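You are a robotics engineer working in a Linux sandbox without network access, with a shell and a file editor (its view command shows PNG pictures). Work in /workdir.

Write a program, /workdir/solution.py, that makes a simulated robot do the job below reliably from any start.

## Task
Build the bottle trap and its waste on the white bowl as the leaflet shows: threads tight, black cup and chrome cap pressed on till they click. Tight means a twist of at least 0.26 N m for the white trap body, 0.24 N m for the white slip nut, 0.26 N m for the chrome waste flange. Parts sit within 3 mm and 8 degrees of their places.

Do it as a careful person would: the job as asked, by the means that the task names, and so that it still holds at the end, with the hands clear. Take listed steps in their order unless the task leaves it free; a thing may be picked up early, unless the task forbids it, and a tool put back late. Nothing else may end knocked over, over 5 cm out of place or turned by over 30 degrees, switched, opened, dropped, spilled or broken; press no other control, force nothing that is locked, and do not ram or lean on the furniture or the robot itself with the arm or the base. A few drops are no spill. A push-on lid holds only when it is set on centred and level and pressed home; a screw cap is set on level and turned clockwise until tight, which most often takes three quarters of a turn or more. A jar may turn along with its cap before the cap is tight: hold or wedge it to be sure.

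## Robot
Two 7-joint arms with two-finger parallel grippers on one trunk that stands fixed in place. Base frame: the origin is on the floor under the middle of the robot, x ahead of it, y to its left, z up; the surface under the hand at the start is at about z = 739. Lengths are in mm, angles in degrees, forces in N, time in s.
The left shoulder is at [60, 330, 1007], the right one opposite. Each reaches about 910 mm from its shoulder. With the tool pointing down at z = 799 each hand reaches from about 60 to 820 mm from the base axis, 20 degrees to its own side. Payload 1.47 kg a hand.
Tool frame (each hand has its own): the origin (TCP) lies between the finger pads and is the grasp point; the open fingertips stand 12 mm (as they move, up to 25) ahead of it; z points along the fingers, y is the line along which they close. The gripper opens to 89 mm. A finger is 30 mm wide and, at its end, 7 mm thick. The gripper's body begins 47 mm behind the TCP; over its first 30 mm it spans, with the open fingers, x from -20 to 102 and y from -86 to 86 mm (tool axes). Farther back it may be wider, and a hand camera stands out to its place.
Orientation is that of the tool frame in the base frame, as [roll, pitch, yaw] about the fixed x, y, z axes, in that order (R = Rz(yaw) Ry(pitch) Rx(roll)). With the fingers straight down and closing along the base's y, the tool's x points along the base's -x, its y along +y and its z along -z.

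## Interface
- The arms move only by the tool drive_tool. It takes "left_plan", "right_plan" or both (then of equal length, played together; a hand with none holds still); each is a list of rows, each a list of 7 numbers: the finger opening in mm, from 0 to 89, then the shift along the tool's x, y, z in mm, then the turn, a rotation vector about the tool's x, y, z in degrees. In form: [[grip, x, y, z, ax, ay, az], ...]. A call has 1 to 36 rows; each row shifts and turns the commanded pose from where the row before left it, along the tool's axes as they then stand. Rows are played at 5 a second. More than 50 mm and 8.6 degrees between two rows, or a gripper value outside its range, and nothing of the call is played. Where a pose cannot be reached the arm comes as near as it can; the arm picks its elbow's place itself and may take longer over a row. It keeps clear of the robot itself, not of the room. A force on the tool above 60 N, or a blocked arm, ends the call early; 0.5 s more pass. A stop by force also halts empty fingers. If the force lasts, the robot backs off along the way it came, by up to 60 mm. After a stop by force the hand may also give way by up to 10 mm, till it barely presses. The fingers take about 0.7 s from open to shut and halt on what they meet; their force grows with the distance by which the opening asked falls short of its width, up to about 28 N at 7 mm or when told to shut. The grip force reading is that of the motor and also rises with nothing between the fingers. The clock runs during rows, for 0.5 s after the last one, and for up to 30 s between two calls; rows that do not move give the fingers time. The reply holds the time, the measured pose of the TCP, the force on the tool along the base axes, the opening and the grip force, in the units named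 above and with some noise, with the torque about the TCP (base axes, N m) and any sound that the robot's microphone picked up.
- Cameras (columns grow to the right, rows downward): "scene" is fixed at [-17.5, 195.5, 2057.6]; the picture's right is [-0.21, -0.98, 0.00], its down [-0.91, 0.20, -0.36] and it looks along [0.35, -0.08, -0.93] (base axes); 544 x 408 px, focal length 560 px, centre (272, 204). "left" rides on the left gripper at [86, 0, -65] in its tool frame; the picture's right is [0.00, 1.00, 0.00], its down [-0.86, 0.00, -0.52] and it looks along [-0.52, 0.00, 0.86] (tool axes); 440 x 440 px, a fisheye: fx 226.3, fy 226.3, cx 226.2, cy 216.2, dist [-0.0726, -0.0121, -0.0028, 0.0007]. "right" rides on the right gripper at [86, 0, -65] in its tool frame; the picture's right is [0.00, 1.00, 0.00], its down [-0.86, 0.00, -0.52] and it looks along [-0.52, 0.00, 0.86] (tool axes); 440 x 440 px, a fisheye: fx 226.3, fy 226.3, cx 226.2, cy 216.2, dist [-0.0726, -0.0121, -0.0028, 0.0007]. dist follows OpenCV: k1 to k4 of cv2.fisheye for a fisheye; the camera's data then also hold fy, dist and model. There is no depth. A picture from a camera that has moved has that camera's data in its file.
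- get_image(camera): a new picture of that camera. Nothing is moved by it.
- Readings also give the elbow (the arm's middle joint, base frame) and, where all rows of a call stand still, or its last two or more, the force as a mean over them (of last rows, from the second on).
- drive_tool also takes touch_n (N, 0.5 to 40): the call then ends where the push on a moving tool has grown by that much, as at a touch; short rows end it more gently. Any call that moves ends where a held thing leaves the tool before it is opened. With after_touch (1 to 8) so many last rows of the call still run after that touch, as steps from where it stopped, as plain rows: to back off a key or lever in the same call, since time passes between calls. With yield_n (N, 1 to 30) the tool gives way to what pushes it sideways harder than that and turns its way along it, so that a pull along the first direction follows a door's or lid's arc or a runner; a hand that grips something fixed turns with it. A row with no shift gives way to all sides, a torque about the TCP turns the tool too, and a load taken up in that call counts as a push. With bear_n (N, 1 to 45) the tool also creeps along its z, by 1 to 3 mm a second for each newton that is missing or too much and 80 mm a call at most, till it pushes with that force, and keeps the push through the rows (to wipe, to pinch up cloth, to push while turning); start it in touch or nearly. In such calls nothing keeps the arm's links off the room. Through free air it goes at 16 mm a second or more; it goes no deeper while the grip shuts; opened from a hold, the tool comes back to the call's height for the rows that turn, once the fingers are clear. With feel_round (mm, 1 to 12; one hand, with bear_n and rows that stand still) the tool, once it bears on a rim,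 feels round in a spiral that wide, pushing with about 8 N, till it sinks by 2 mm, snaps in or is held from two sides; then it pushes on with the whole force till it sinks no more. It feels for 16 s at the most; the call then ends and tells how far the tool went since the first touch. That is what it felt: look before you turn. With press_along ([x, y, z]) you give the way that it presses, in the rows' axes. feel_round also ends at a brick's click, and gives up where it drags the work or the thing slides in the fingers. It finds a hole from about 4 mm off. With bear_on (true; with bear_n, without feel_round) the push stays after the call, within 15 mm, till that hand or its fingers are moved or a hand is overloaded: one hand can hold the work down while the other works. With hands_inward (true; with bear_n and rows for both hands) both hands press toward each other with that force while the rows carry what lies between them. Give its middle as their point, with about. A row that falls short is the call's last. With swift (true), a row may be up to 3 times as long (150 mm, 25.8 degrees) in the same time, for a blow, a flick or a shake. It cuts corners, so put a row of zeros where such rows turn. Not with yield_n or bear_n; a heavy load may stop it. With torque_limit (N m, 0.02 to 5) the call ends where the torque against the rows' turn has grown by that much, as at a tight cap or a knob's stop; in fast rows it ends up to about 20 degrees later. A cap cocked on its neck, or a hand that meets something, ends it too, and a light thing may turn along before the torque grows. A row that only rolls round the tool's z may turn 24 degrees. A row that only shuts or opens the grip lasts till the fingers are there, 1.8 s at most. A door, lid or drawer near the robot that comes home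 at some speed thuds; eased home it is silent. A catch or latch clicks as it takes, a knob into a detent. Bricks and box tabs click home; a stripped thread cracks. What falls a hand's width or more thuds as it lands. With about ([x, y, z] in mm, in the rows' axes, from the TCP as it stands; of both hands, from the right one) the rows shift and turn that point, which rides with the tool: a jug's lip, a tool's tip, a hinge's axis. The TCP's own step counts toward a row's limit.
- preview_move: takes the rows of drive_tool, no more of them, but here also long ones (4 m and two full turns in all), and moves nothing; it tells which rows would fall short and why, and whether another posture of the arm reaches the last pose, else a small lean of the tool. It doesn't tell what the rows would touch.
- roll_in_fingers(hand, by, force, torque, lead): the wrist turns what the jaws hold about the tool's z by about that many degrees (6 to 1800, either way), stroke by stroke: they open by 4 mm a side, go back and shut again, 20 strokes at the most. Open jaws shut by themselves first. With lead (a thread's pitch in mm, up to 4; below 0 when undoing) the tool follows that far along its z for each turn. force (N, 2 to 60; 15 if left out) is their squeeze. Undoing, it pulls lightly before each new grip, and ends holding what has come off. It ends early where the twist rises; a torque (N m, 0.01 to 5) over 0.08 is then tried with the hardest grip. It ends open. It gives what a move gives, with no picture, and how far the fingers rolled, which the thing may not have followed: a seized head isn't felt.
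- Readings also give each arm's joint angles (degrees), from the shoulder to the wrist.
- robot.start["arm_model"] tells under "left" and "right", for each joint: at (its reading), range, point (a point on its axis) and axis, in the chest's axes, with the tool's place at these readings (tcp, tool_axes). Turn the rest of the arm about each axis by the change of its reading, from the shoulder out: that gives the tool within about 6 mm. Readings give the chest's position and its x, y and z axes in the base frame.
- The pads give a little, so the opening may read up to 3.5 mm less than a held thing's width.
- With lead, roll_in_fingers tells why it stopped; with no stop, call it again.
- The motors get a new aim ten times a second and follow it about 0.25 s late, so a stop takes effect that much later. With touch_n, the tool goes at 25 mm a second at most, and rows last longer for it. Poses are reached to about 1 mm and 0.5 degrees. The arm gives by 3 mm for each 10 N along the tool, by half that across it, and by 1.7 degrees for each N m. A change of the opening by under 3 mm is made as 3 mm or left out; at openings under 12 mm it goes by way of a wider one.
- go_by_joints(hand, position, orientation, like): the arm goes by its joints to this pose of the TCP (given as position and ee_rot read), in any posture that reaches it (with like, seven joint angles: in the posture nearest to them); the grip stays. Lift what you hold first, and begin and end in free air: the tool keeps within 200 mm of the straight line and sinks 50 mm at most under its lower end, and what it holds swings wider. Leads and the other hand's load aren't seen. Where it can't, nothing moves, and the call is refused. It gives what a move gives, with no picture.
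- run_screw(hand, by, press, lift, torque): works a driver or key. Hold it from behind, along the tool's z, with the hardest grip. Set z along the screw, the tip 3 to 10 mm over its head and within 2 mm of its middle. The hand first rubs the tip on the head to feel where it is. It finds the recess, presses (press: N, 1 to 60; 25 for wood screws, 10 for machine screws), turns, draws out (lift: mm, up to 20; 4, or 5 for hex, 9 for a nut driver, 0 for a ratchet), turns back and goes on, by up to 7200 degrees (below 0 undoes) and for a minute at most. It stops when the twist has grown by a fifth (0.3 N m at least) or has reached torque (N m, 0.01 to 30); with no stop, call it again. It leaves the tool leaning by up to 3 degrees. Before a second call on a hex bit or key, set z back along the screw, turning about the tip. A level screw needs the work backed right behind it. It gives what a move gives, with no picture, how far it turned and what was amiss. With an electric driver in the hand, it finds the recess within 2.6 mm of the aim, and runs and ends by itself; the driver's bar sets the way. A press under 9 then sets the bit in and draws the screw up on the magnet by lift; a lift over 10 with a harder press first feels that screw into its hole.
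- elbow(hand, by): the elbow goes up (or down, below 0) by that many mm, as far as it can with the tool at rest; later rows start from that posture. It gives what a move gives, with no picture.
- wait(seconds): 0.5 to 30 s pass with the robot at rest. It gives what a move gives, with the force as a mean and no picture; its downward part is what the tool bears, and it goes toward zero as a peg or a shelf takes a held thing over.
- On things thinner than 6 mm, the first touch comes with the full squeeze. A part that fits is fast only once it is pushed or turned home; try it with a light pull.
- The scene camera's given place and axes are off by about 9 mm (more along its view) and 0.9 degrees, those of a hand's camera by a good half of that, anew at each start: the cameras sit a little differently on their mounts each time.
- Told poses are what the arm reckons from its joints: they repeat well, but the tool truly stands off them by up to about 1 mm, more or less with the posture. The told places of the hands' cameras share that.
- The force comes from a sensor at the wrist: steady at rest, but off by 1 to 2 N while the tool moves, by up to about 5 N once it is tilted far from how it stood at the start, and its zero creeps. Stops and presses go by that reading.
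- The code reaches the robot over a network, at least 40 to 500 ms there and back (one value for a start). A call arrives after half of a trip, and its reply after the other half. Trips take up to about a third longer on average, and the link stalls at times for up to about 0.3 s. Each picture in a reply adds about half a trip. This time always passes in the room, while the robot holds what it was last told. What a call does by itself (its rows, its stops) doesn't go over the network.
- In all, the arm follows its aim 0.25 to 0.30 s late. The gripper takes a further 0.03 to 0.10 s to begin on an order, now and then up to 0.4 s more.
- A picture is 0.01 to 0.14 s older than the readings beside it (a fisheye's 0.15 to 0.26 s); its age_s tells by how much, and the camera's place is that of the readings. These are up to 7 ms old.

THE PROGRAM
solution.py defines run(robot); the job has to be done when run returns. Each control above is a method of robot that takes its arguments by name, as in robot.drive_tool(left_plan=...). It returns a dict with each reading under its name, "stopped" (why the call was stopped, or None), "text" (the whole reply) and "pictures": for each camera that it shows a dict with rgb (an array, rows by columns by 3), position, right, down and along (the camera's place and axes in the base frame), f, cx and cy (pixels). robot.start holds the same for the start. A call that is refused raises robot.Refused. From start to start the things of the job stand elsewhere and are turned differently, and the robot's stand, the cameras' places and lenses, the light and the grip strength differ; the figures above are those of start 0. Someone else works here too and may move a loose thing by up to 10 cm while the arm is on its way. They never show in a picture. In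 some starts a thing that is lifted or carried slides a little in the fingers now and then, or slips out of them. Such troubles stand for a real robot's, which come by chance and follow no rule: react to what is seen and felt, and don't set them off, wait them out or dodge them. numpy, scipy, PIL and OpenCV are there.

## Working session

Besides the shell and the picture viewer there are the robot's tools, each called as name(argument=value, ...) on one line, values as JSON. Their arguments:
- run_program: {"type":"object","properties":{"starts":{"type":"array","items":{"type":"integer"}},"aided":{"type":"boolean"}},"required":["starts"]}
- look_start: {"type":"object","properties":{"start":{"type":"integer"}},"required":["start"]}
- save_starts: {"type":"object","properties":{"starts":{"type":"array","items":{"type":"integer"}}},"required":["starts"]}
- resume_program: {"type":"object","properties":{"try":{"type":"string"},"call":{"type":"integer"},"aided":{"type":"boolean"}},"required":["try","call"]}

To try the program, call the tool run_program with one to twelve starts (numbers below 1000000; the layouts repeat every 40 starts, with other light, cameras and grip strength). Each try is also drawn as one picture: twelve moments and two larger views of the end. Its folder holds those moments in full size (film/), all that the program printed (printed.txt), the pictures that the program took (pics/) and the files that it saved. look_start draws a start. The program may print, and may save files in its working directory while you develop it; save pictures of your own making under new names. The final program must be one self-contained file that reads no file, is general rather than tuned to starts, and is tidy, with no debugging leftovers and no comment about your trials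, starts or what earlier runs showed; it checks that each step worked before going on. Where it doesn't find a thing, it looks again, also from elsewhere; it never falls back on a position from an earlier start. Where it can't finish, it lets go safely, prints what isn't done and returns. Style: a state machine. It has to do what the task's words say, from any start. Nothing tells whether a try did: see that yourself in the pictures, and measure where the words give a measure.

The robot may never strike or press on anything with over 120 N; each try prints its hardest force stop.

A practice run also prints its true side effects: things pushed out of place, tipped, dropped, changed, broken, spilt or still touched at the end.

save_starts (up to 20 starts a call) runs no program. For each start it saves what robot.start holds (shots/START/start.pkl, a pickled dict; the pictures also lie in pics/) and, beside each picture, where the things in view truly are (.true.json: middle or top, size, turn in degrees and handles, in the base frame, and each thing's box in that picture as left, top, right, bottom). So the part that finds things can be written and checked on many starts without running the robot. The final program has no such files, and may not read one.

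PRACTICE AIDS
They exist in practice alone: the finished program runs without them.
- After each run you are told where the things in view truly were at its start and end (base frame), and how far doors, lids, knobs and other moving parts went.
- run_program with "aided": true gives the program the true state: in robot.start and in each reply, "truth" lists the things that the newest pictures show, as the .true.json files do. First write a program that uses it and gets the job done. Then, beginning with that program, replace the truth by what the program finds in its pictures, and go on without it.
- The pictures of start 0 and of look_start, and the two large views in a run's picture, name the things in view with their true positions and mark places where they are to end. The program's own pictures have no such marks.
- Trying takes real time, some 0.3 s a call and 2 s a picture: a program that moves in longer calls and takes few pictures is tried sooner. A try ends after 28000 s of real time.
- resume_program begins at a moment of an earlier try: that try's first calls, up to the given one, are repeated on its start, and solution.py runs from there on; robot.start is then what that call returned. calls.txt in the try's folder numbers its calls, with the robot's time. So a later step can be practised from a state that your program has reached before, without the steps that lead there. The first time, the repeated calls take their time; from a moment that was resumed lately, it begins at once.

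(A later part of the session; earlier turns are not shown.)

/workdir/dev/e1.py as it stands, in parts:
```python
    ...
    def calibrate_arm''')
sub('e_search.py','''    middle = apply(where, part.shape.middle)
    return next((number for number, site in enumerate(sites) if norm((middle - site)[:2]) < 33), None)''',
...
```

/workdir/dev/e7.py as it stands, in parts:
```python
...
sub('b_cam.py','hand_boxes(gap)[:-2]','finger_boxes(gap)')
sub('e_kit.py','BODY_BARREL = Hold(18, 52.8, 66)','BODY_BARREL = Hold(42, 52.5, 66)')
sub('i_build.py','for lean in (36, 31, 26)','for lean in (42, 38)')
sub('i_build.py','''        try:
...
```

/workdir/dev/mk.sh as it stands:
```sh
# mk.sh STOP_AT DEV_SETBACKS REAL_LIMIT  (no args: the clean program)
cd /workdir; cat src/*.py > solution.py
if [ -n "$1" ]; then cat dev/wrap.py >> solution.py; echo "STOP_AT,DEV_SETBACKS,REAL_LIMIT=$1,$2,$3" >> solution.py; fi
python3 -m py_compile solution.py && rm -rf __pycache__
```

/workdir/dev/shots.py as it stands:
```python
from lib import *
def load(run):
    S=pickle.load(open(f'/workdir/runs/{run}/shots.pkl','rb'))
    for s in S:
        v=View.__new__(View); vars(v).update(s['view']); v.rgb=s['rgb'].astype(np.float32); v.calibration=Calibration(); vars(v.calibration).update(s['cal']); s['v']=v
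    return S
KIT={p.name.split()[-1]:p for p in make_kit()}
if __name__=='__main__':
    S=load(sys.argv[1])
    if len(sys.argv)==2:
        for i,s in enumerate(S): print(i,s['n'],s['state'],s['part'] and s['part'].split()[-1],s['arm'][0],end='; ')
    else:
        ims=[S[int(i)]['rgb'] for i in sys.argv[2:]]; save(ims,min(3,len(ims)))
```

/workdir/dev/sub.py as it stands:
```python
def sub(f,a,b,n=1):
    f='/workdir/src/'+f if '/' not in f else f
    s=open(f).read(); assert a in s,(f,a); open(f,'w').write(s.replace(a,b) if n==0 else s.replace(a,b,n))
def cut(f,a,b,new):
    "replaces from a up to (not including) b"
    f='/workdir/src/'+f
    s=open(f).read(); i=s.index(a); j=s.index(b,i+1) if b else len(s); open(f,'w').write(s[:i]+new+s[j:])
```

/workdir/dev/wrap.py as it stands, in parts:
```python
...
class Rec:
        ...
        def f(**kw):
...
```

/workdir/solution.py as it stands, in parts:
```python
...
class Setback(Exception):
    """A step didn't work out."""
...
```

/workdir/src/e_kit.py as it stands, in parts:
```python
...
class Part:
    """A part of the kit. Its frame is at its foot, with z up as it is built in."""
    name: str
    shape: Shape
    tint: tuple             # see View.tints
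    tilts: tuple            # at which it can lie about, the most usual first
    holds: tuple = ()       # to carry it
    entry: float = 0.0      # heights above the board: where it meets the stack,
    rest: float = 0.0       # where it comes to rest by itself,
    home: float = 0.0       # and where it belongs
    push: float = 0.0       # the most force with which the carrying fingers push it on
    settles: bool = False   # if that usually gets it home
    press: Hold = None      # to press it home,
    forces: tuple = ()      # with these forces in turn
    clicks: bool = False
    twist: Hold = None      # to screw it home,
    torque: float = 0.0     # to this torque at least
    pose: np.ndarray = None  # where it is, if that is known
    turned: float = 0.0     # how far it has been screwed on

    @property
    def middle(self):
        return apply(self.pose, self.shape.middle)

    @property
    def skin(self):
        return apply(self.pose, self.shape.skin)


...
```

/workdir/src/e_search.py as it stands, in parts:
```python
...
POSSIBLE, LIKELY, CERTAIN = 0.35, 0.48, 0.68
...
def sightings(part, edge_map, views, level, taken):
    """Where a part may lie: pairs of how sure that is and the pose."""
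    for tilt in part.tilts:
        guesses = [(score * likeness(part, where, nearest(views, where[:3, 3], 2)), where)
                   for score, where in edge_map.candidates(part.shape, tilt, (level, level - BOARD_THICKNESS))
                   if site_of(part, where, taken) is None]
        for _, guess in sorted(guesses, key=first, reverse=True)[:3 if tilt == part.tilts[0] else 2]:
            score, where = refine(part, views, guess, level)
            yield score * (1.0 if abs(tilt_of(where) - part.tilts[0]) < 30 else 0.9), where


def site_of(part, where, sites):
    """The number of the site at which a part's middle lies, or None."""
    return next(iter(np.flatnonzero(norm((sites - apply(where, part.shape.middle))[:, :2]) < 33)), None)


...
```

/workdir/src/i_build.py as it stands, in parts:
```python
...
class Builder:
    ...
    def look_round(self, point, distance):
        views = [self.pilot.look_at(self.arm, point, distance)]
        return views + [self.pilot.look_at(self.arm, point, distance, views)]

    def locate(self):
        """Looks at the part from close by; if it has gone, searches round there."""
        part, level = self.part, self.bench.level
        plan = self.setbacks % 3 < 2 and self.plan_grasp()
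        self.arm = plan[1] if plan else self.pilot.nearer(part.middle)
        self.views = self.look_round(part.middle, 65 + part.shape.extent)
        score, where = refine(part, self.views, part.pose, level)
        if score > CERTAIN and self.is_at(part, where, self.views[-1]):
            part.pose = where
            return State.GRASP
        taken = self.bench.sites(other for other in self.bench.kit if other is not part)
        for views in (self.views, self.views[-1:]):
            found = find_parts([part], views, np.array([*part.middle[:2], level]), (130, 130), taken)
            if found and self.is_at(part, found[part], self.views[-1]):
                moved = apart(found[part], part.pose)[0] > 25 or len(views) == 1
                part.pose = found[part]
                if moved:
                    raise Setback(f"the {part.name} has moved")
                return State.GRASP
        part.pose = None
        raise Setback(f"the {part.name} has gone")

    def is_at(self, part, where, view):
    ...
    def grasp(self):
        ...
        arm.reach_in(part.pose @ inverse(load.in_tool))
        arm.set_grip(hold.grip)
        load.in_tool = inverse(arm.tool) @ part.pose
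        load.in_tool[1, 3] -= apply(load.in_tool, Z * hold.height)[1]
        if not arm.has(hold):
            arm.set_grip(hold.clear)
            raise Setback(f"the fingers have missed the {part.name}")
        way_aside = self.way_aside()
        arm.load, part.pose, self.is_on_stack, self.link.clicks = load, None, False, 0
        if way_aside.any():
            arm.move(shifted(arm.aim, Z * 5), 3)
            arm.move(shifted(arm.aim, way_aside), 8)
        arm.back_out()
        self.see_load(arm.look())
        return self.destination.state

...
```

```bash
cd /workdir/dev; cp -r ../src ../old/src_0730; cat > ed.py <<'E'
from sub import *
sub('e_kit.py','''    turned: float = 0.0     # how far it has been screwed on
''','''    not_at: tuple = ()      # places where it seemed to be, but isn't
    turned: float = 0.0     # how far it has been screwed on
''')
sub('e_search.py','''if site_of(part, where, taken) is None]''','''if site_of(part, where, [*taken, *part.not_at]) is None]''')
sub('i_build.py','''        self.views = self.look_round(part.middle, 65 + part.shape.extent)
        score, where = refine''','''        try:
            self.views = self.look_round(part.middle, 65 + part.shape.extent)
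        except Setback:
            if plan is None:
                self.rule_out_place()
            raise
        score, where = refine''')
sub('i_build.py','''        part.pose = None
        raise Setback(f"the {part.name} has gone")
''','''        if score < POSSIBLE:
            self.rule_out_place()
        part.pose = None
        raise Setback(f"the {part.name} has gone")

    def rule_out_place(self):
        """Notes that the part isn't where it seemed to be. If it was carried, it may have fallen onto the stack."""
        self.part.not_at += (self.part.middle,)
        self.part.pose, self.is_on_stack = None, self.attempts > 0
''')
sub('i_build.py','''        arm.load, part.pose, self.is_on_stack, self.link.clicks = load, None, False, 0
''','''        arm.load, part.pose, part.not_at = load, None, ()
        self.is_on_stack, self.link.clicks = False, 0
''')
E
python3 ed.py; sh mk.sh; awk 'length>120' ../solution.py; cat lib.py | head; (MOVE=1 SEED=0 nohup python3 mock.py $(seq 0 39) > mc1.txt 2>&1 &)
```

```text
# loads the sources into one namespace
import glob,sys,pickle,time,os
_src=''.join(open(f).read() for f in sorted(glob.glob('/workdir/src/*.py')))
open('/tmp/all_src.py','w').write(_src)
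exec(compile(_src,'/tmp/all_src.py','exec'))
np.set_printoptions(precision=2,suppress=True,linewidth=170)
cv2.setNumThreads(1)
def overlay(view,items,scale=4,half=60,hiders=()):
    c=view.project(apply(items[0][1],items[0][0].middle)); x0,y0=int(c[0])-half,int(c[1])-half
    M=np.array([[1/scale,0,x0],[0,1/scale,y0]])
```

run_program(starts=[3007,3010,3011,3012,3014,3016,3017,3019,3020,3021,3022,3023])

```text
start 3007: the program ran to its end; ended at 1247 s after 687 calls; force stops 0; side effects: none; picture: runs/052_start3007/film.png
truly, at the start (base frame, mm): green bowl seal middle [314.0, 113.0, 752.0], turned -116.0 degrees; grey inlet pipe middle [548.0, -83.0, 795.0], turned -58.0 degrees; blue cone washer middle [367.0, 265.0, 752.0], turned -114.0 degrees; yellow basin gasket middle [534.0, -202.0, 753.0], turned 175.0 degrees; teal hair catcher middle [336.0, -231.0, 770.0], turned 19.0 degrees; white trap body middle [526.0, 323.0, 772.0], turned 144.0 degrees; white slip nut middle [363.0, 6.0, 758.0], turned -75.0 degrees; black waste cup middle [543.0, -8.0, 771.0], turned -167.0 degrees; chrome waste flange middle [308.0, -120.0, 764.0], turned 161.0 degrees; chrome waste cap middle [402.0, -262.0, 757.0], turned -92.0 degrees; white trap bowl middle [468.0, 0.0, 776.0], turned -92.0 degrees; trap parts board middle [423.0, 2.0, 751.0], turned -92.0 degrees; trap leaflet middle [736.0, -45.0, 872.0], turned -86.0 degrees
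truly, at the end (base frame, mm): grey inlet pipe middle [468.0, 2.0, 893.0], turned -127.0 degrees; yellow basin gasket middle [468.0, 2.0, 970.0], turned -148.0 degrees; teal hair catcher middle [468.0, 2.0, 975.0], turned 64.0 degrees; white trap body middle [467.0, -11.0, 834.0], turned -94.0 degrees; white slip nut middle [468.0, 2.0, 876.0], turned -161.0 degrees; black waste cup middle [468.0, 2.0, 946.0], turned -160.0 degrees; chrome waste flange middle [468.0, 2.0, 966.0], turned 156.0 degrees; chrome waste cap middle [468.0, 2.0, 996.0], turned -62.0 degrees
The bottle trap is built.

start 3010: the program ran to its end; ended at 1048 s after 660 calls; force stops 0; side effects: none; picture: runs/052_start3010/film.png
truly, at the start (base frame, mm): green bowl seal middle [328.0, 117.0, 751.0], turned 69.0 degrees; grey inlet pipe middle [600.0, 166.0, 795.0], turned -99.0 degrees; blue cone washer middle [442.0, 259.0, 752.0], turned 179.0 degrees; yellow basin gasket middle [573.0, -156.0, 753.0], turned 115.0 degrees; teal hair catcher middle [366.0, -62.0, 770.0], turned 105.0 degrees; white trap body middle [459.0, 352.0, 772.0], turned 20.0 degrees; white slip nut middle [349.0, 32.0, 758.0], turned -30.0 degrees; black waste cup middle [319.0, -175.0, 771.0], turned -8.0 degrees; chrome waste flange middle [469.0, -54.0, 764.0], turned 104.0 degrees; chrome waste cap middle [400.0, -184.0, 757.0], turned 30.0 degrees; white trap bowl middle [523.0, 57.0, 776.0], turned -95.0 degrees; trap parts board middle [479.0, 61.0, 751.0], turned -95.0 degrees
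truly, at the end (base frame, mm): grey inlet pipe middle [523.0, 58.0, 893.0], turned -161.0 degrees; yellow basin gasket middle [523.0, 58.0, 970.0], turned 180.0 degrees; white trap body middle [522.0, 44.0, 834.0], turned -96.0 degrees; white slip nut middle [524.0, 58.0, 876.0], turned -117.0 degrees; black waste cup middle [523.0, 58.0, 946.0], turned -5.0 degrees; chrome waste flange middle [523.0, 58.0, 966.0], turned 111.0 degrees; chrome waste cap middle [523.0, 57.0, 996.0], turned 30.0 degrees
The bottle trap is built.

start 3011: the program ran to its end; ended at 1143 s after 656 calls; force stops 0; side effects: none; picture: runs/052_start3011/film.png
truly, at the start (base frame, mm): green bowl seal middle [459.0, -31.0, 751.0], turned 73.0 degrees; grey inlet pipe middle [556.0, -118.0, 794.0], turned -92.0 degrees; blue cone washer middle [682.0, 257.0, 751.0], turned -125.0 degrees; yellow basin gasket middle [678.0, -295.0, 752.0], turned -24.0 degrees; teal hair catcher middle [563.0, -233.0, 769.0], turned 146.0 degrees; white trap body middle [712.0, 170.0, 771.0], turned 80.0 degrees; white slip nut middle [405.0, -180.0, 753.0], turned -95.0 degrees; black waste cup middle [695.0, -163.0, 770.0], turned 23.0 degrees; chrome waste flange middle [488.0, -147.0, 763.0], turned -97.0 degrees; chrome waste cap middle [478.0, -320.0, 756.0], turned 122.0 degrees; white trap bowl middle [630.0, -53.0, 775.0], turned -97.0 degrees; trap parts board middle [586.0, -48.0, 750.0], turned -97.0 degrees; trap leaflet middle [892.0, -72.0, 870.0], turned -103.0 degrees
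truly, at the end (base frame, mm): grey inlet pipe middle [629.0, -54.0, 892.0], turned 66.0 degrees; blue cone washer middle [630.0, -53.0, 876.0], turned -29.0 degrees; yellow basin gasket middle [630.0, -53.0, 969.0], turned -20.0 degrees; teal hair catcher middle [630.0, -54.0, 973.0], turned 131.0 degrees; white trap body middle [628.0, -67.0, 833.0], turned -97.0 degrees; white slip nut middle [630.0, -54.0, 874.0], turned 27.0 degrees; black waste cup middle [629.0, -54.0, 945.0], turned 52.0 degrees; chrome waste flange middle [629.0, -54.0, 965.0], turned 178.0 degrees; chrome waste cap middle [630.0, -54.0, 995.0], turned 92.0 degrees
The bottle trap is built.

start 3012: the program ran to its end; ended at 1490 s after 815 calls; force stops 1, the hardest at 60 N; side effects: none; picture: runs/052_start3012/film.png
truly, at the start (base frame, mm): green bowl seal middle [399.0, 92.0, 753.0], turned -63.0 degrees; grey inlet pipe middle [488.0, -90.0, 796.0], turned 32.0 degrees; blue cone washer middle [522.0, 251.0, 753.0], turned 171.0 degrees; yellow basin gasket middle [613.0, -10.0, 754.0], turned 155.0 degrees; teal hair catcher middle [379.0, -280.0, 770.0], turned 57.0 degrees; white trap body middle [604.0, 231.0, 772.0], turned -176.0 degrees; white slip nut middle [321.0, -40.0, 755.0], turned -85.0 degrees; black waste cup middle [415.0, -41.0, 771.0], turned 54.0 degrees; chrome waste flange middle [366.0, -125.0, 764.0], turned 160.0 degrees; chrome waste cap middle [482.0, -202.0, 757.0], turned 59.0 degrees; white trap bowl middle [532.0, -26.0, 776.0], turned -96.0 degrees; trap parts board middle [487.0, -21.0, 752.0], turned -96.0 degrees
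truly, at the end (base frame, mm): grey inlet pipe middle [531.0, -26.0, 893.0], turned -139.0 degrees; yellow basin gasket middle [537.0, -32.0, 972.0], turned 173.0 degrees; teal hair catcher middle [378.0, -281.0, 770.0], turned 57.0 degrees; white trap body middle [530.0, -40.0, 834.0], turned -96.0 degrees; white slip nut middle [531.0, -26.0, 876.0], turned 69.0 degrees; black waste cup middle [531.0, -26.0, 946.0], turned 39.0 degrees; chrome waste flange middle [366.0, -125.0, 764.0], turned 160.0 degrees; chrome waste cap middle [482.0, -202.0, 757.0], turned 59.0 degrees
GRASP: the right hand has met something on its way
LOCATE: the green bowl seal has moved
SET_ON: the black waste cup is no longer seen at its place
GRASP: the left arm was stopped: stopped in row 1 (left hand): the force on the tool passed its limit at 60 N (the readings are from after the stop); the commanded pose is now the measured one
LOCATE: the yellow basin gasket has gone
SURVEY: the yellow basin gasket isn't to be seen
SURVEY: the yellow basin gasket isn't to be seen
SURVEY: the yellow basin gasket isn't to be seen
Not done, not built in: yellow basin gasket, chrome waste flange, teal hair catcher, chrome waste cap.

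start 3014: the program ran to its end; ended at 1191 s after 712 calls; force stops 0; side effects: none; picture: runs/052_start3014/film.png
truly, at the start (base frame, mm): green bowl seal middle [684.0, 0.0, 758.0], turned 23.0 degrees; grey inlet pipe middle [569.0, -91.0, 801.0], turned -27.0 degrees; blue cone washer middle [700.0, 236.0, 758.0], turned 31.0 degrees; yellow basin gasket middle [681.0, -316.0, 759.0], turned 38.0 degrees; teal hair catcher middle [493.0, -251.0, 776.0], turned -177.0 degrees; white trap body middle [578.0, 214.0, 778.0], turned 104.0 degrees; white slip nut middle [468.0, 83.0, 764.0], turned 143.0 degrees; black waste cup middle [592.0, 84.0, 777.0], turned -155.0 degrees; chrome waste flange middle [465.0, -129.0, 770.0], turned -148.0 degrees; chrome waste cap middle [587.0, -226.0, 763.0], turned 94.0 degrees; trap parts board middle [566.0, -12.0, 757.0], turned -89.0 degrees; white trap bowl middle [611.0, -11.0, 782.0], turned -89.0 degrees
truly, at the end (base frame, mm): grey inlet pipe middle [610.0, -11.0, 899.0], turned -176.0 degrees; yellow basin gasket middle [610.0, -11.0, 976.0], turned 30.0 degrees; teal hair catcher middle [610.0, -10.0, 980.0], turned -107.0 degrees; white trap body middle [610.0, -24.0, 840.0], turned -90.0 degrees; white slip nut middle [610.0, -10.0, 881.0], turned -104.0 degrees; black waste cup middle [610.0, -11.0, 952.0], turned 159.0 degrees; chrome waste flange middle [610.0, -11.0, 971.0], turned -144.0 degrees; chrome waste cap middle [610.0, -10.0, 1002.0], turned 154.0 degrees
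SCREW: the left hand has met something on its way
SCREW: the left hand has met something on its way
LOCATE: the black waste cup has moved
The bottle trap is built.

start 3016: the program ran to its end; ended at 1045 s after 673 calls; force stops 0; side effects: none; picture: runs/052_start3016/film.png
truly, at the start (base frame, mm): green bowl seal middle [389.0, -18.0, 753.0], turned 173.0 degrees; grey inlet pipe middle [427.0, 122.0, 796.0], turned 161.0 degrees; blue cone washer middle [469.0, 193.0, 753.0], turned 116.0 degrees; yellow basin gasket middle [524.0, -199.0, 754.0], turned 133.0 degrees; teal hair catcher middle [402.0, -279.0, 770.0], turned -40.0 degrees; white trap body middle [564.0, 296.0, 772.0], turned -14.0 degrees; white slip nut middle [347.0, 80.0, 757.0], turned 81.0 degrees; black waste cup middle [616.0, -148.0, 771.0], turned 88.0 degrees; chrome waste flange middle [388.0, -106.0, 764.0], turned -6.0 degrees; chrome waste cap middle [409.0, -188.0, 757.0], turned -150.0 degrees; white trap bowl middle [545.0, 6.0, 776.0], turned -91.0 degrees; trap parts board middle [500.0, 7.0, 752.0], turned -91.0 degrees; trap leaflet middle [794.0, -108.0, 872.0], turned -94.0 degrees
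truly, at the end (base frame, mm): grey inlet pipe middle [544.0, 11.0, 894.0], turned -168.0 degrees; yellow basin gasket middle [544.0, 11.0, 971.0], turned 174.0 degrees; white trap body middle [544.0, -2.0, 834.0], turned -91.0 degrees; white slip nut middle [544.0, 11.0, 876.0], turned 103.0 degrees; black waste cup middle [544.0, 11.0, 946.0], turned 133.0 degrees; chrome waste flange middle [544.0, 11.0, 966.0], turned -27.0 degrees; chrome waste cap middle [545.0, 11.0, 996.0], turned -149.0 degrees
GRASP: the green bowl seal has moved
LOCATE: the green bowl seal has moved
The bottle trap is built.

start 3017: the program ran to its end; ended at 1177 s after 715 calls; force stops 0; side effects: none; picture: runs/052_start3017/film.png
truly, at the start (base frame, mm): green bowl seal middle [295.0, -3.0, 752.0], turned 179.0 degrees; grey inlet pipe middle [578.0, -67.0, 798.0], turned -52.0 degrees; blue cone washer middle [486.0, 218.0, 755.0], turned 39.0 degrees; yellow basin gasket middle [362.0, -347.0, 756.0], turned -55.0 degrees; teal hair catcher middle [342.0, -262.0, 773.0], turned -2.0 degrees; white trap body middle [482.0, 102.0, 775.0], turned -98.0 degrees; white slip nut middle [420.0, -26.0, 761.0], turned -6.0 degrees; black waste cup middle [520.0, -152.0, 774.0], turned 34.0 degrees; chrome waste flange middle [392.0, -184.0, 767.0], turned 155.0 degrees; chrome waste cap middle [445.0, -328.0, 760.0], turned 10.0 degrees; white trap bowl middle [500.0, -45.0, 779.0], turned -91.0 degrees; trap parts board middle [455.0, -45.0, 754.0], turned -91.0 degrees; trap leaflet middle [754.0, -46.0, 874.0], turned -86.0 degrees
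truly, at the end (base frame, mm): grey inlet pipe middle [500.0, -46.0, 896.0], turned -157.0 degrees; yellow basin gasket middle [500.0, -46.0, 973.0], turned -39.0 degrees; teal hair catcher middle [500.0, -46.0, 978.0], turned 41.0 degrees; white trap body middle [500.0, -60.0, 837.0], turned -90.0 degrees; white slip nut middle [500.0, -46.0, 879.0], turned 122.0 degrees; black waste cup middle [500.0, -46.0, 949.0], turned 110.0 degrees; chrome waste flange middle [500.0, -46.0, 969.0], turned 84.0 degrees; chrome waste cap middle [500.0, -46.0, 999.0], turned 10.0 degrees
The bottle trap is built.

start 3019: the program ran to its end; ended at 1381 s after 698 calls; force stops 0; side effects: none; picture: runs/052_start3019/film.png
truly, at the start (base frame, mm): green bowl seal middle [340.0, -92.0, 756.0], turned 86.0 degrees; grey inlet pipe middle [595.0, 39.0, 802.0], turned 172.0 degrees; blue cone washer middle [397.0, 272.0, 759.0], turned -171.0 degrees; yellow basin gasket middle [407.0, 81.0, 760.0], turned 166.0 degrees; teal hair catcher middle [461.0, -254.0, 776.0], turned 144.0 degrees; white trap body middle [558.0, 223.0, 779.0], turned -106.0 degrees; white slip nut middle [612.0, 135.0, 764.0], turned 102.0 degrees; black waste cup middle [521.0, -77.0, 777.0], turned 40.0 degrees; chrome waste flange middle [414.0, -89.0, 770.0], turned -85.0 degrees; chrome waste cap middle [486.0, -174.0, 764.0], turned -56.0 degrees; white trap bowl middle [535.0, 31.0, 782.0], turned -85.0 degrees; trap parts board middle [490.0, 28.0, 758.0], turned -85.0 degrees; trap leaflet middle [806.0, 5.0, 878.0], turned -94.0 degrees
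truly, at the end (base frame, mm): grey inlet pipe middle [538.0, 39.0, 900.0], turned 64.0 degrees; yellow basin gasket middle [539.0, 38.0, 977.0], turned 108.0 degrees; white trap body middle [539.0, 25.0, 840.0], turned -87.0 degrees; white slip nut middle [538.0, 39.0, 882.0], turned 9.0 degrees; black waste cup middle [538.0, 39.0, 952.0], turned 64.0 degrees; chrome waste flange middle [538.0, 39.0, 972.0], turned -149.0 degrees; chrome waste cap middle [538.0, 39.0, 1002.0], turned -55.0 degrees
The bottle trap is built.

start 3020: the program ran to its end; ended at 1135 s after 680 calls; force stops 0; side effects: none; picture: runs/052_start3020/film.png
truly, at the start (base frame, mm): green bowl seal middle [382.0, 3.0, 763.0], turned -48.0 degrees; grey inlet pipe middle [497.0, 84.0, 806.0], turned -99.0 degrees; blue cone washer middle [399.0, 312.0, 763.0], turned -5.0 degrees; yellow basin gasket middle [557.0, -210.0, 764.0], turned 107.0 degrees; teal hair catcher middle [454.0, -231.0, 780.0], turned -159.0 degrees; white trap body middle [510.0, 291.0, 783.0], turned 0.0 degrees; white slip nut middle [468.0, 0.0, 768.0], turned -120.0 degrees; black waste cup middle [560.0, -30.0, 781.0], turned -152.0 degrees; chrome waste flange middle [492.0, -115.0, 774.0], turned -118.0 degrees; chrome waste cap middle [377.0, -190.0, 767.0], turned -114.0 degrees; white trap bowl middle [555.0, 53.0, 786.0], turned -95.0 degrees; trap parts board middle [510.0, 57.0, 762.0], turned -95.0 degrees; trap leaflet middle [821.0, -26.0, 882.0], turned -101.0 degrees
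truly, at the end (base frame, mm): grey inlet pipe middle [555.0, 53.0, 904.0], turned -76.0 degrees; yellow basin gasket middle [555.0, 53.0, 981.0], turned 108.0 degrees; white trap body middle [554.0, 39.0, 844.0], turned -97.0 degrees; white slip nut middle [555.0, 53.0, 886.0], turned -179.0 degrees; black waste cup middle [555.0, 53.0, 956.0], turned -167.0 degrees; chrome waste flange middle [555.0, 53.0, 976.0], turned -132.0 degrees; chrome waste cap middle [556.0, 53.0, 1006.0], turned -113.0 degrees
The bottle trap is built.

start 3021: the program ran to its end; ended at 1083 s after 683 calls; force stops 0; side effects: none; picture: runs/052_start3021/film.png
truly, at the start (base frame, mm): green bowl seal middle [288.0, 5.0, 761.0], turned -76.0 degrees; grey inlet pipe middle [457.0, -110.0, 804.0], turned 145.0 degrees; blue cone washer middle [286.0, 278.0, 761.0], turned 102.0 degrees; yellow basin gasket middle [505.0, -194.0, 762.0], turned -152.0 degrees; teal hair catcher middle [289.0, -184.0, 778.0], turned 150.0 degrees; white trap body middle [517.0, 264.0, 781.0], turned 114.0 degrees; white slip nut middle [523.0, 113.0, 766.0], turned 134.0 degrees; black waste cup middle [472.0, 3.0, 779.0], turned 83.0 degrees; chrome waste flange middle [355.0, -107.0, 772.0], turned 77.0 degrees; chrome waste cap middle [389.0, -192.0, 766.0], turned -91.0 degrees; white trap bowl middle [446.0, 72.0, 784.0], turned -91.0 degrees; trap parts board middle [401.0, 73.0, 760.0], turned -91.0 degrees; trap leaflet middle [705.0, -9.0, 880.0], turned -88.0 degrees
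truly, at the end (base frame, mm): grey inlet pipe middle [447.0, 73.0, 902.0], turned 84.0 degrees; yellow basin gasket middle [447.0, 72.0, 979.0], turned -89.0 degrees; teal hair catcher middle [446.0, 73.0, 983.0], turned -152.0 degrees; white trap body middle [447.0, 59.0, 842.0], turned -91.0 degrees; white slip nut middle [447.0, 73.0, 884.0], turned -9.0 degrees; black waste cup middle [447.0, 73.0, 954.0], turned 99.0 degrees; chrome waste flange middle [447.0, 73.0, 974.0], turned 6.0 degrees; chrome waste cap middle [446.0, 73.0, 1004.0], turned -90.0 degrees
The bottle trap is built.

start 3022: the program ran to its end; ended at 1378 s after 795 calls; force stops 0; side effects: none; picture: runs/052_start3022/film.png
truly, at the start (base frame, mm): green bowl seal middle [310.0, -40.0, 762.0], turned 36.0 degrees; grey inlet pipe middle [574.0, -27.0, 805.0], turned -163.0 degrees; blue cone washer middle [407.0, 235.0, 762.0], turned -15.0 degrees; yellow basin gasket middle [512.0, -402.0, 762.0], turned -178.0 degrees; teal hair catcher middle [448.0, -198.0, 780.0], turned -137.0 degrees; white trap body middle [523.0, 215.0, 782.0], turned -178.0 degrees; white slip nut middle [423.0, -105.0, 768.0], turned -156.0 degrees; black waste cup middle [538.0, -156.0, 781.0], turned -124.0 degrees; chrome waste flange middle [375.0, -199.0, 774.0], turned -85.0 degrees; chrome waste cap middle [441.0, -269.0, 767.0], turned -71.0 degrees; white trap bowl middle [494.0, -77.0, 786.0], turned -85.0 degrees; trap parts board middle [449.0, -82.0, 761.0], turned -85.0 degrees
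truly, at the end (base frame, mm): grey inlet pipe middle [493.0, -77.0, 906.0], turned 66.0 degrees; blue cone washer middle [494.0, -78.0, 890.0], turned 177.0 degrees; yellow basin gasket middle [493.0, -78.0, 983.0], turned -82.0 degrees; teal hair catcher middle [493.0, -78.0, 987.0], turned -128.0 degrees; white trap body middle [495.0, -91.0, 846.0], turned -86.0 degrees; white slip nut middle [494.0, -78.0, 888.0], turned 49.0 degrees; black waste cup middle [493.0, -77.0, 958.0], turned -64.0 degrees; chrome waste flange middle [493.0, -77.0, 978.0], turned -142.0 degrees; chrome waste cap middle [493.0, -78.0, 1008.0], turned -11.0 degrees
SCREW: the chrome waste flange doesn't get tight
SCREW: the chrome waste flange doesn't get tight
The bottle trap is built.

start 3023: the program ran to its end; ended at 1397 s after 688 calls; force stops 0; side effects: none; picture: runs/052_start3023/film.png
truly, at the start (base frame, mm): green bowl seal middle [330.0, 25.0, 753.0], turned -98.0 degrees; grey inlet pipe middle [488.0, -62.0, 796.0], turned -46.0 degrees; blue cone washer middle [373.0, 277.0, 753.0], turned -88.0 degrees; yellow basin gasket middle [511.0, -177.0, 754.0], turned -36.0 degrees; teal hair catcher middle [501.0, -255.0, 771.0], turned -58.0 degrees; white trap body middle [495.0, 190.0, 773.0], turned 146.0 degrees; white slip nut middle [611.0, -118.0, 759.0], turned -21.0 degrees; black waste cup middle [526.0, -365.0, 763.0], turned -178.0 degrees; chrome waste flange middle [400.0, -125.0, 765.0], turned -12.0 degrees; chrome waste cap middle [431.0, -294.0, 758.0], turned -94.0 degrees; white trap bowl middle [523.0, 3.0, 777.0], turned -88.0 degrees; trap parts board middle [478.0, 1.0, 752.0], turned -88.0 degrees; trap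 leaflet middle [798.0, -3.0, 872.0], turned -84.0 degrees
truly, at the end (base frame, mm): grey inlet pipe middle [522.0, 3.0, 894.0], turned -44.0 degrees; yellow basin gasket middle [522.0, 3.0, 971.0], turned -37.0 degrees; teal hair catcher middle [522.0, 3.0, 976.0], turned -73.0 degrees; white trap body middle [523.0, -11.0, 835.0], turned -88.0 degrees; white slip nut middle [522.0, 3.0, 877.0], turned -101.0 degrees; black waste cup middle [522.0, 3.0, 947.0], turned -118.0 degrees; chrome waste flange middle [522.0, 3.0, 967.0], turned -25.0 degrees; chrome waste cap middle [522.0, 3.0, 997.0], turned -33.0 degrees
The bottle trap is built.
```

```bash
cd /workdir/runs/052_start3012; ls; ls pics | wc -l; sed -n 540,548p calls.txt | cut -c1-250; cat ../../dev/mc1.txt | cut -c1-330 | grep -e '!' -e FAIL -e HIT | head -20; wc -l ../../dev/mc1.txt
```

```text
calls.txt
film
film.png
pics
printed.txt
solution.py
332
540 1027.5 s drive_tool
541 1029.7 s go_by_joints
542 1031.0 s wait
543 1031.3 s get_image
544 1033.3 s drive_tool
545 1034.6 s drive_tool
546 1037.3 s go_by_joints
547 1039.6 s drive_tool
548 1040.8 s wait
9 OK cpu 47 t 998 calls 670 pics 106 seal:r0 pipe:r0* body:r-85 W38/2.2/d41 pipe:r0 washer:r45 nut:r-9 cup:r0 gasket:r0 flange:r-19 !locate(catcher): there is no viewpoint within reach catcher:l20 cap:r0
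  HIT 13 grasp green bowl seal 2.4
13 OK cpu 41 t 959 calls 646 pics 102 seal:l0 body:l-85 W38/2.3/d40 pipe:r0 washer:r45 nut:r-19 cup:r0 !locate(gasket): there is no viewpoint within reach gasket:l45 flange:l0 catcher:r0 cap:r0
  HIT 15 grasp yellow basin gasket 2.0
  HIT 15 grasp yellow basin gasket 1.5
35 OK cpu 51 t 1171 calls 780 pics 116 Pbowl/r10 seal:l0 body:l-44 - W38/6.5/d-24 pipe:l20 Ppipe/l2 washer:l45 nut:l20 !grasp(cup): there is no way to take the black waste cup cup:r30 Pcup/l2 gasket:l45 flange:l20 catcher:l30 cap:l20 Pcap/l20
44 ../../dev/mc1.txt
```

View /workdir/runs/052_start3012/film.png

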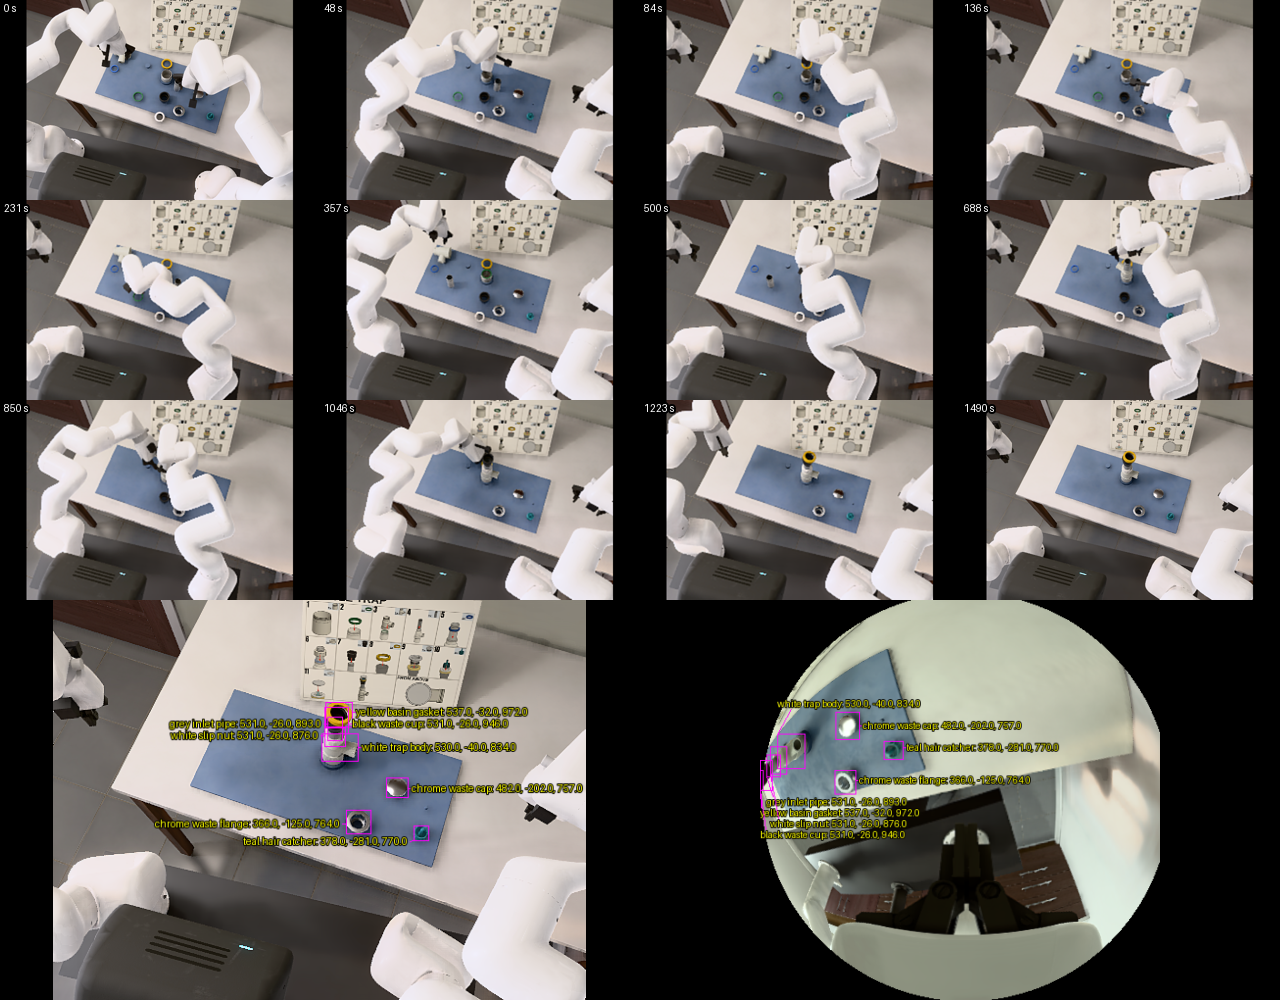

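```bash
cd /workdir/runs/052_start3012; awk '$1>=535 && $1<=640' calls.txt | awk '{printf "%s:%s:%s ",$1,$2,substr($4,1,3)}'; echo; grep get_image calls.txt | awk '{print NR,$1}' | awk '$2>530 && $2<640' | tr '\n' ','; ls pics | sed -n 170,176p; cat ../../dev/v2.py; cat ../../dev/rs.py
```

```text
535:1014.9:get 536:1019.9:go_ 537:1023.3:go_ 538:1024.6:wai 539:1024.9:get 540:1027.5:dri 541:1029.7:go_ 542:1031.0:wai 543:1031.3:get 544:1033.3:dri 545:1034.6:dri 546:1037.3:go_ 547:1039.6:dri 548:1040.8:wai 549:1041.2:get 550:1042.9:dri 551:1045.7:dri 552:1046.9:dri 553:1048.6:dri 554:1049.9:wai 555:1050.2:get 556:1052.4:dri 557:1054.2:go_ 558:1056.0:dri 559:1057.4:wai 560:1057.7:get 561:1059.1:dri 562:1060.9:dri 563:1063.0:go_ 564:1064.9:dri 565:1066.1:dri 566:1069.7:dri 567:1071.4:dri 568:1073.0:dri 569:1076.1:go_ 570:1077.4:wai 571:1077.7:get 572:1080.7:go_ 573:1082.0:wai 574:1082.3:get 575:1084.3:dri 576:1085.4:go_ 577:1086.7:wai 578:1087.0:get 579:1088.7:dri 580:1091.6:dri 581:1092.7:dri 582:1094.3:dri 583:1096.4:go_ 584:1097.7:wai 585:1098.0:get 586:1101.1:go_ 587:1102.5:wai 588:1102.9:get 589:1105.3:dri 590:1108.1:go_ 591:1110.1:dri 592:1111.5:wai 593:1111.8:get 594:1113.7:go_ 595:1115.0:wai 596:1115.4:get 597:1118.0:dri 598:1120.2:go_ 599:1121.9:dri 600:1123.3:wai 601:1123.6:get 602:1126.7:go_ 603:1128.0:dri 604:1129.3:wai 605:1129.6:get 606:1131.3:go_ 607:1132.5:wai 608:1133.0:get 609:1135.9:go_ 610:1137.2:wai 611:1137.5:get 612:1142.0:go_ 613:1143.4:wai 614:1143.7:get 615:1146.2:go_ 616:1147.6:wai 617:1147.9:get 618:1151.7:go_ 619:1153.5:dri 620:1156.2:go_ 621:1157.6:wai 622:1157.9:get 623:1161.0:go_ 624:1162.2:dri 625:1163.6:wai 626:1163.9:get 627:1167.0:go_ 628:1168.3:wai 629:1168.6:get 630:1171.2:go_ 631:1172.6:wai 632:1172.9:get 633:1174.7:go_ 634:1176.0:wai 635:1176.4:get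 636:1179.0:go_ 637:1180.3:wai 638:1180.6:get 639:1188.4:go_ 640:1191.4:go_ 
82 532,83 535,84 539,85 543,86 549,87 555,88 560,89 571,90 574,91 578,92 585,93 588,94 593,95 596,96 601,97 605,98 608,99 611,100 614,101 617,102 622,103 626,104 629,105 632,106 635,107 638,591_right.png
594_right.json
594_right.png
598_left.json
598_left.png
602_left.json
602_left.png
from shots import *
ims=[]
for a in sys.argv[1:]:
    r,*ix=a.split(':'); S=load(r); ims+=[S[int(i)]['rgb'] for i in ix]
save(ims,min(3,len(ims)))
# rs.py RUN:CALL[:state] ... : appends the states to resume from to solution.py
from shots import *
import base64,zlib,re,mock
out=[]
for a in sys.argv[1:]:
    run,n,*st=a.split(':'); n=int(n); f=f'/workdir/runs/{run}/snaps.pkl'
    if os.path.exists(f): s=next(s for s in pickle.load(open(f,'rb')) if s['n']==n and s['state']!='calibrate')
    else:
        S=load(run); m=next(m for l in open(f'/workdir/runs/{run}/log.txt') if (m:=re.match(r'== (\w+) (\S+) (\d+) (\d+)s',l)) and int(m[3])==n)
        nx=next((s for s in S if s['n']>n),S[-1]); M=mock.Mock(int(run.split('start')[1])%40); kit=make_kit(); lv=nx['level']; bd=shifted(M.board,Z*(lv-M.board[2,3]))
        k=list(KIT).index(m[2]); P=[nx['poses'][p.name] for p in kit]; stack=k+(m[1]=='choose')
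        if m[1]=='screw' and k==2:
            last=[s for s in S if s['n']<n][-1]; P[2]=pose([*P[1][:2,3],lv+52],turn(Z*last['T'][kit[2].name]['yaw']))
        s=dict(state=m[1],n=n,t=int(m[4]),bench=dict(level=lv,board=bd,leaflet=M.leaf,peg=apply(bd,PEG)),stack=stack,parts=[(p,0.) for p in P],
          arms=[dict(cal=[s for s in S if s['arm']==h][-1]['cal'],aim=None,grip=None,retreat=None,load=None) for h in HANDS],arm=HANDS.index([s for s in S if s['n']<=n][-1]['arm']),part=k,
          own=dict(setbacks=0,attempts=0,surveys=0,is_on_stack=m[1]!='choose'),clicks=0,dest=None)
    if st: s['state']=st[0]
    out.append(s); print(run,s['state'],s['t'])
open('/workdir/solution.py','a').write('import base64,zlib\nRESUME=pickle.loads(zlib.decompress(base64.b64decode(%r)))\n'%base64.b64encode(zlib.compress(pickle.dumps(out))))
```

```bash
cd /workdir/runs/052_start3012; ls pics/*.png | sed -n 84,100p | tr '\n' ' '; cat > ../../dev/v3.py <<'E'
# v3.py RUN n n n ... : n-th pictures (1-based, get_image order) of a clean run
import sys,glob,cv2,numpy as np
fs=sorted(glob.glob('/workdir/runs/'+sys.argv[1]+'/pics/*.png'),key=lambda f:int(f.split('/')[-1].split('_')[0]))
n=sum('get_image' in l for l in open('/workdir/runs/'+sys.argv[1]+'/calls.txt')); fs=fs[-n:]
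ims=[cv2.imread(fs[int(i)-1]) for i in sys.argv[2:]]
while len(ims)%3 and len(ims)>3: ims.append(ims[0]*0)
cv2.imwrite('/workdir/dev/v.png',np.vstack([np.hstack(ims[i:i+3]) for i in range(0,len(ims),3)]))
E
python3 ../../dev/v3.py 052_start3012 86 87 88 89 90 91
```

```text
pics/573_right.png pics/591_right.png pics/594_right.png pics/598_left.png pics/602_left.png pics/608_left.png pics/615_left.png pics/620_left.png pics/631_left.png pics/634_left.png pics/638_left.png pics/645_left.png pics/649_left.png pics/654_left.png pics/657_left.png pics/662_left.png pics/666_left.png 
```

View /workdir/dev/v.png

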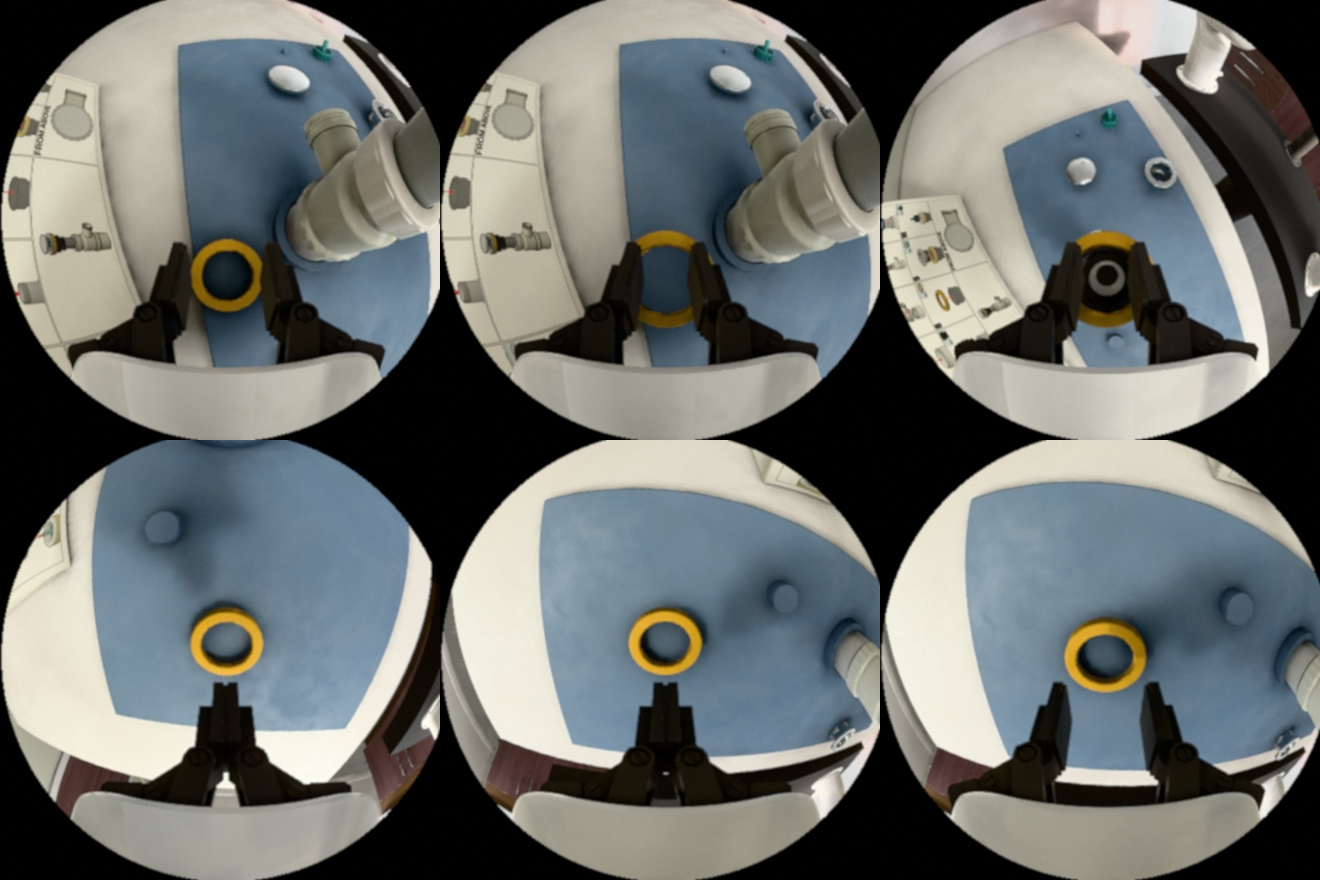

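```bash
cd /workdir/dev; python3 v3.py 052_start3012 92 93 94 95 96 97; cat ../runs/052_start3012/printed.txt | cut -c1-200; for f in 638 645 649; do python3 -c "
import json;d=json.load(open('/workdir/runs/052_start3012/pics/${f}_left.json'));print({k:d[k] for k in ('position','along','right')})"; done
```

```text
GRASP: the right hand has met something on its way
LOCATE: the green bowl seal has moved
SET_ON: the black waste cup is no longer seen at its place
GRASP: the left arm was stopped: stopped in row 1 (left hand): the force on the tool passed its limit at 60 N (the readings are from after the stop); the commanded pose is now the measured one
LOCATE: the yellow basin gasket has gone
SURVEY: the yellow basin gasket isn't to be seen
SURVEY: the yellow basin gasket isn't to be seen
SURVEY: the yellow basin gasket isn't to be seen
Not done, not built in: yellow basin gasket, chrome waste flange, teal hair catcher, chrome waste cap.
{'position': [620.3, 180.5, 888.0], 'along': [-0.5185, 0.0012, -0.8552], 'right': [-0.0036, -1.0, 0.0008]}
{'position': [608.9, 137.2, 912.1], 'along': [-0.4438, 0.2586, -0.8579], 'right': [-0.5005, -0.8658, -0.0022]}
{'position': [576.3, 254.6, 912.1], 'along': [-0.2588, -0.4424, -0.8587], 'right': [0.8626, -0.5059, 0.0007]}
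```

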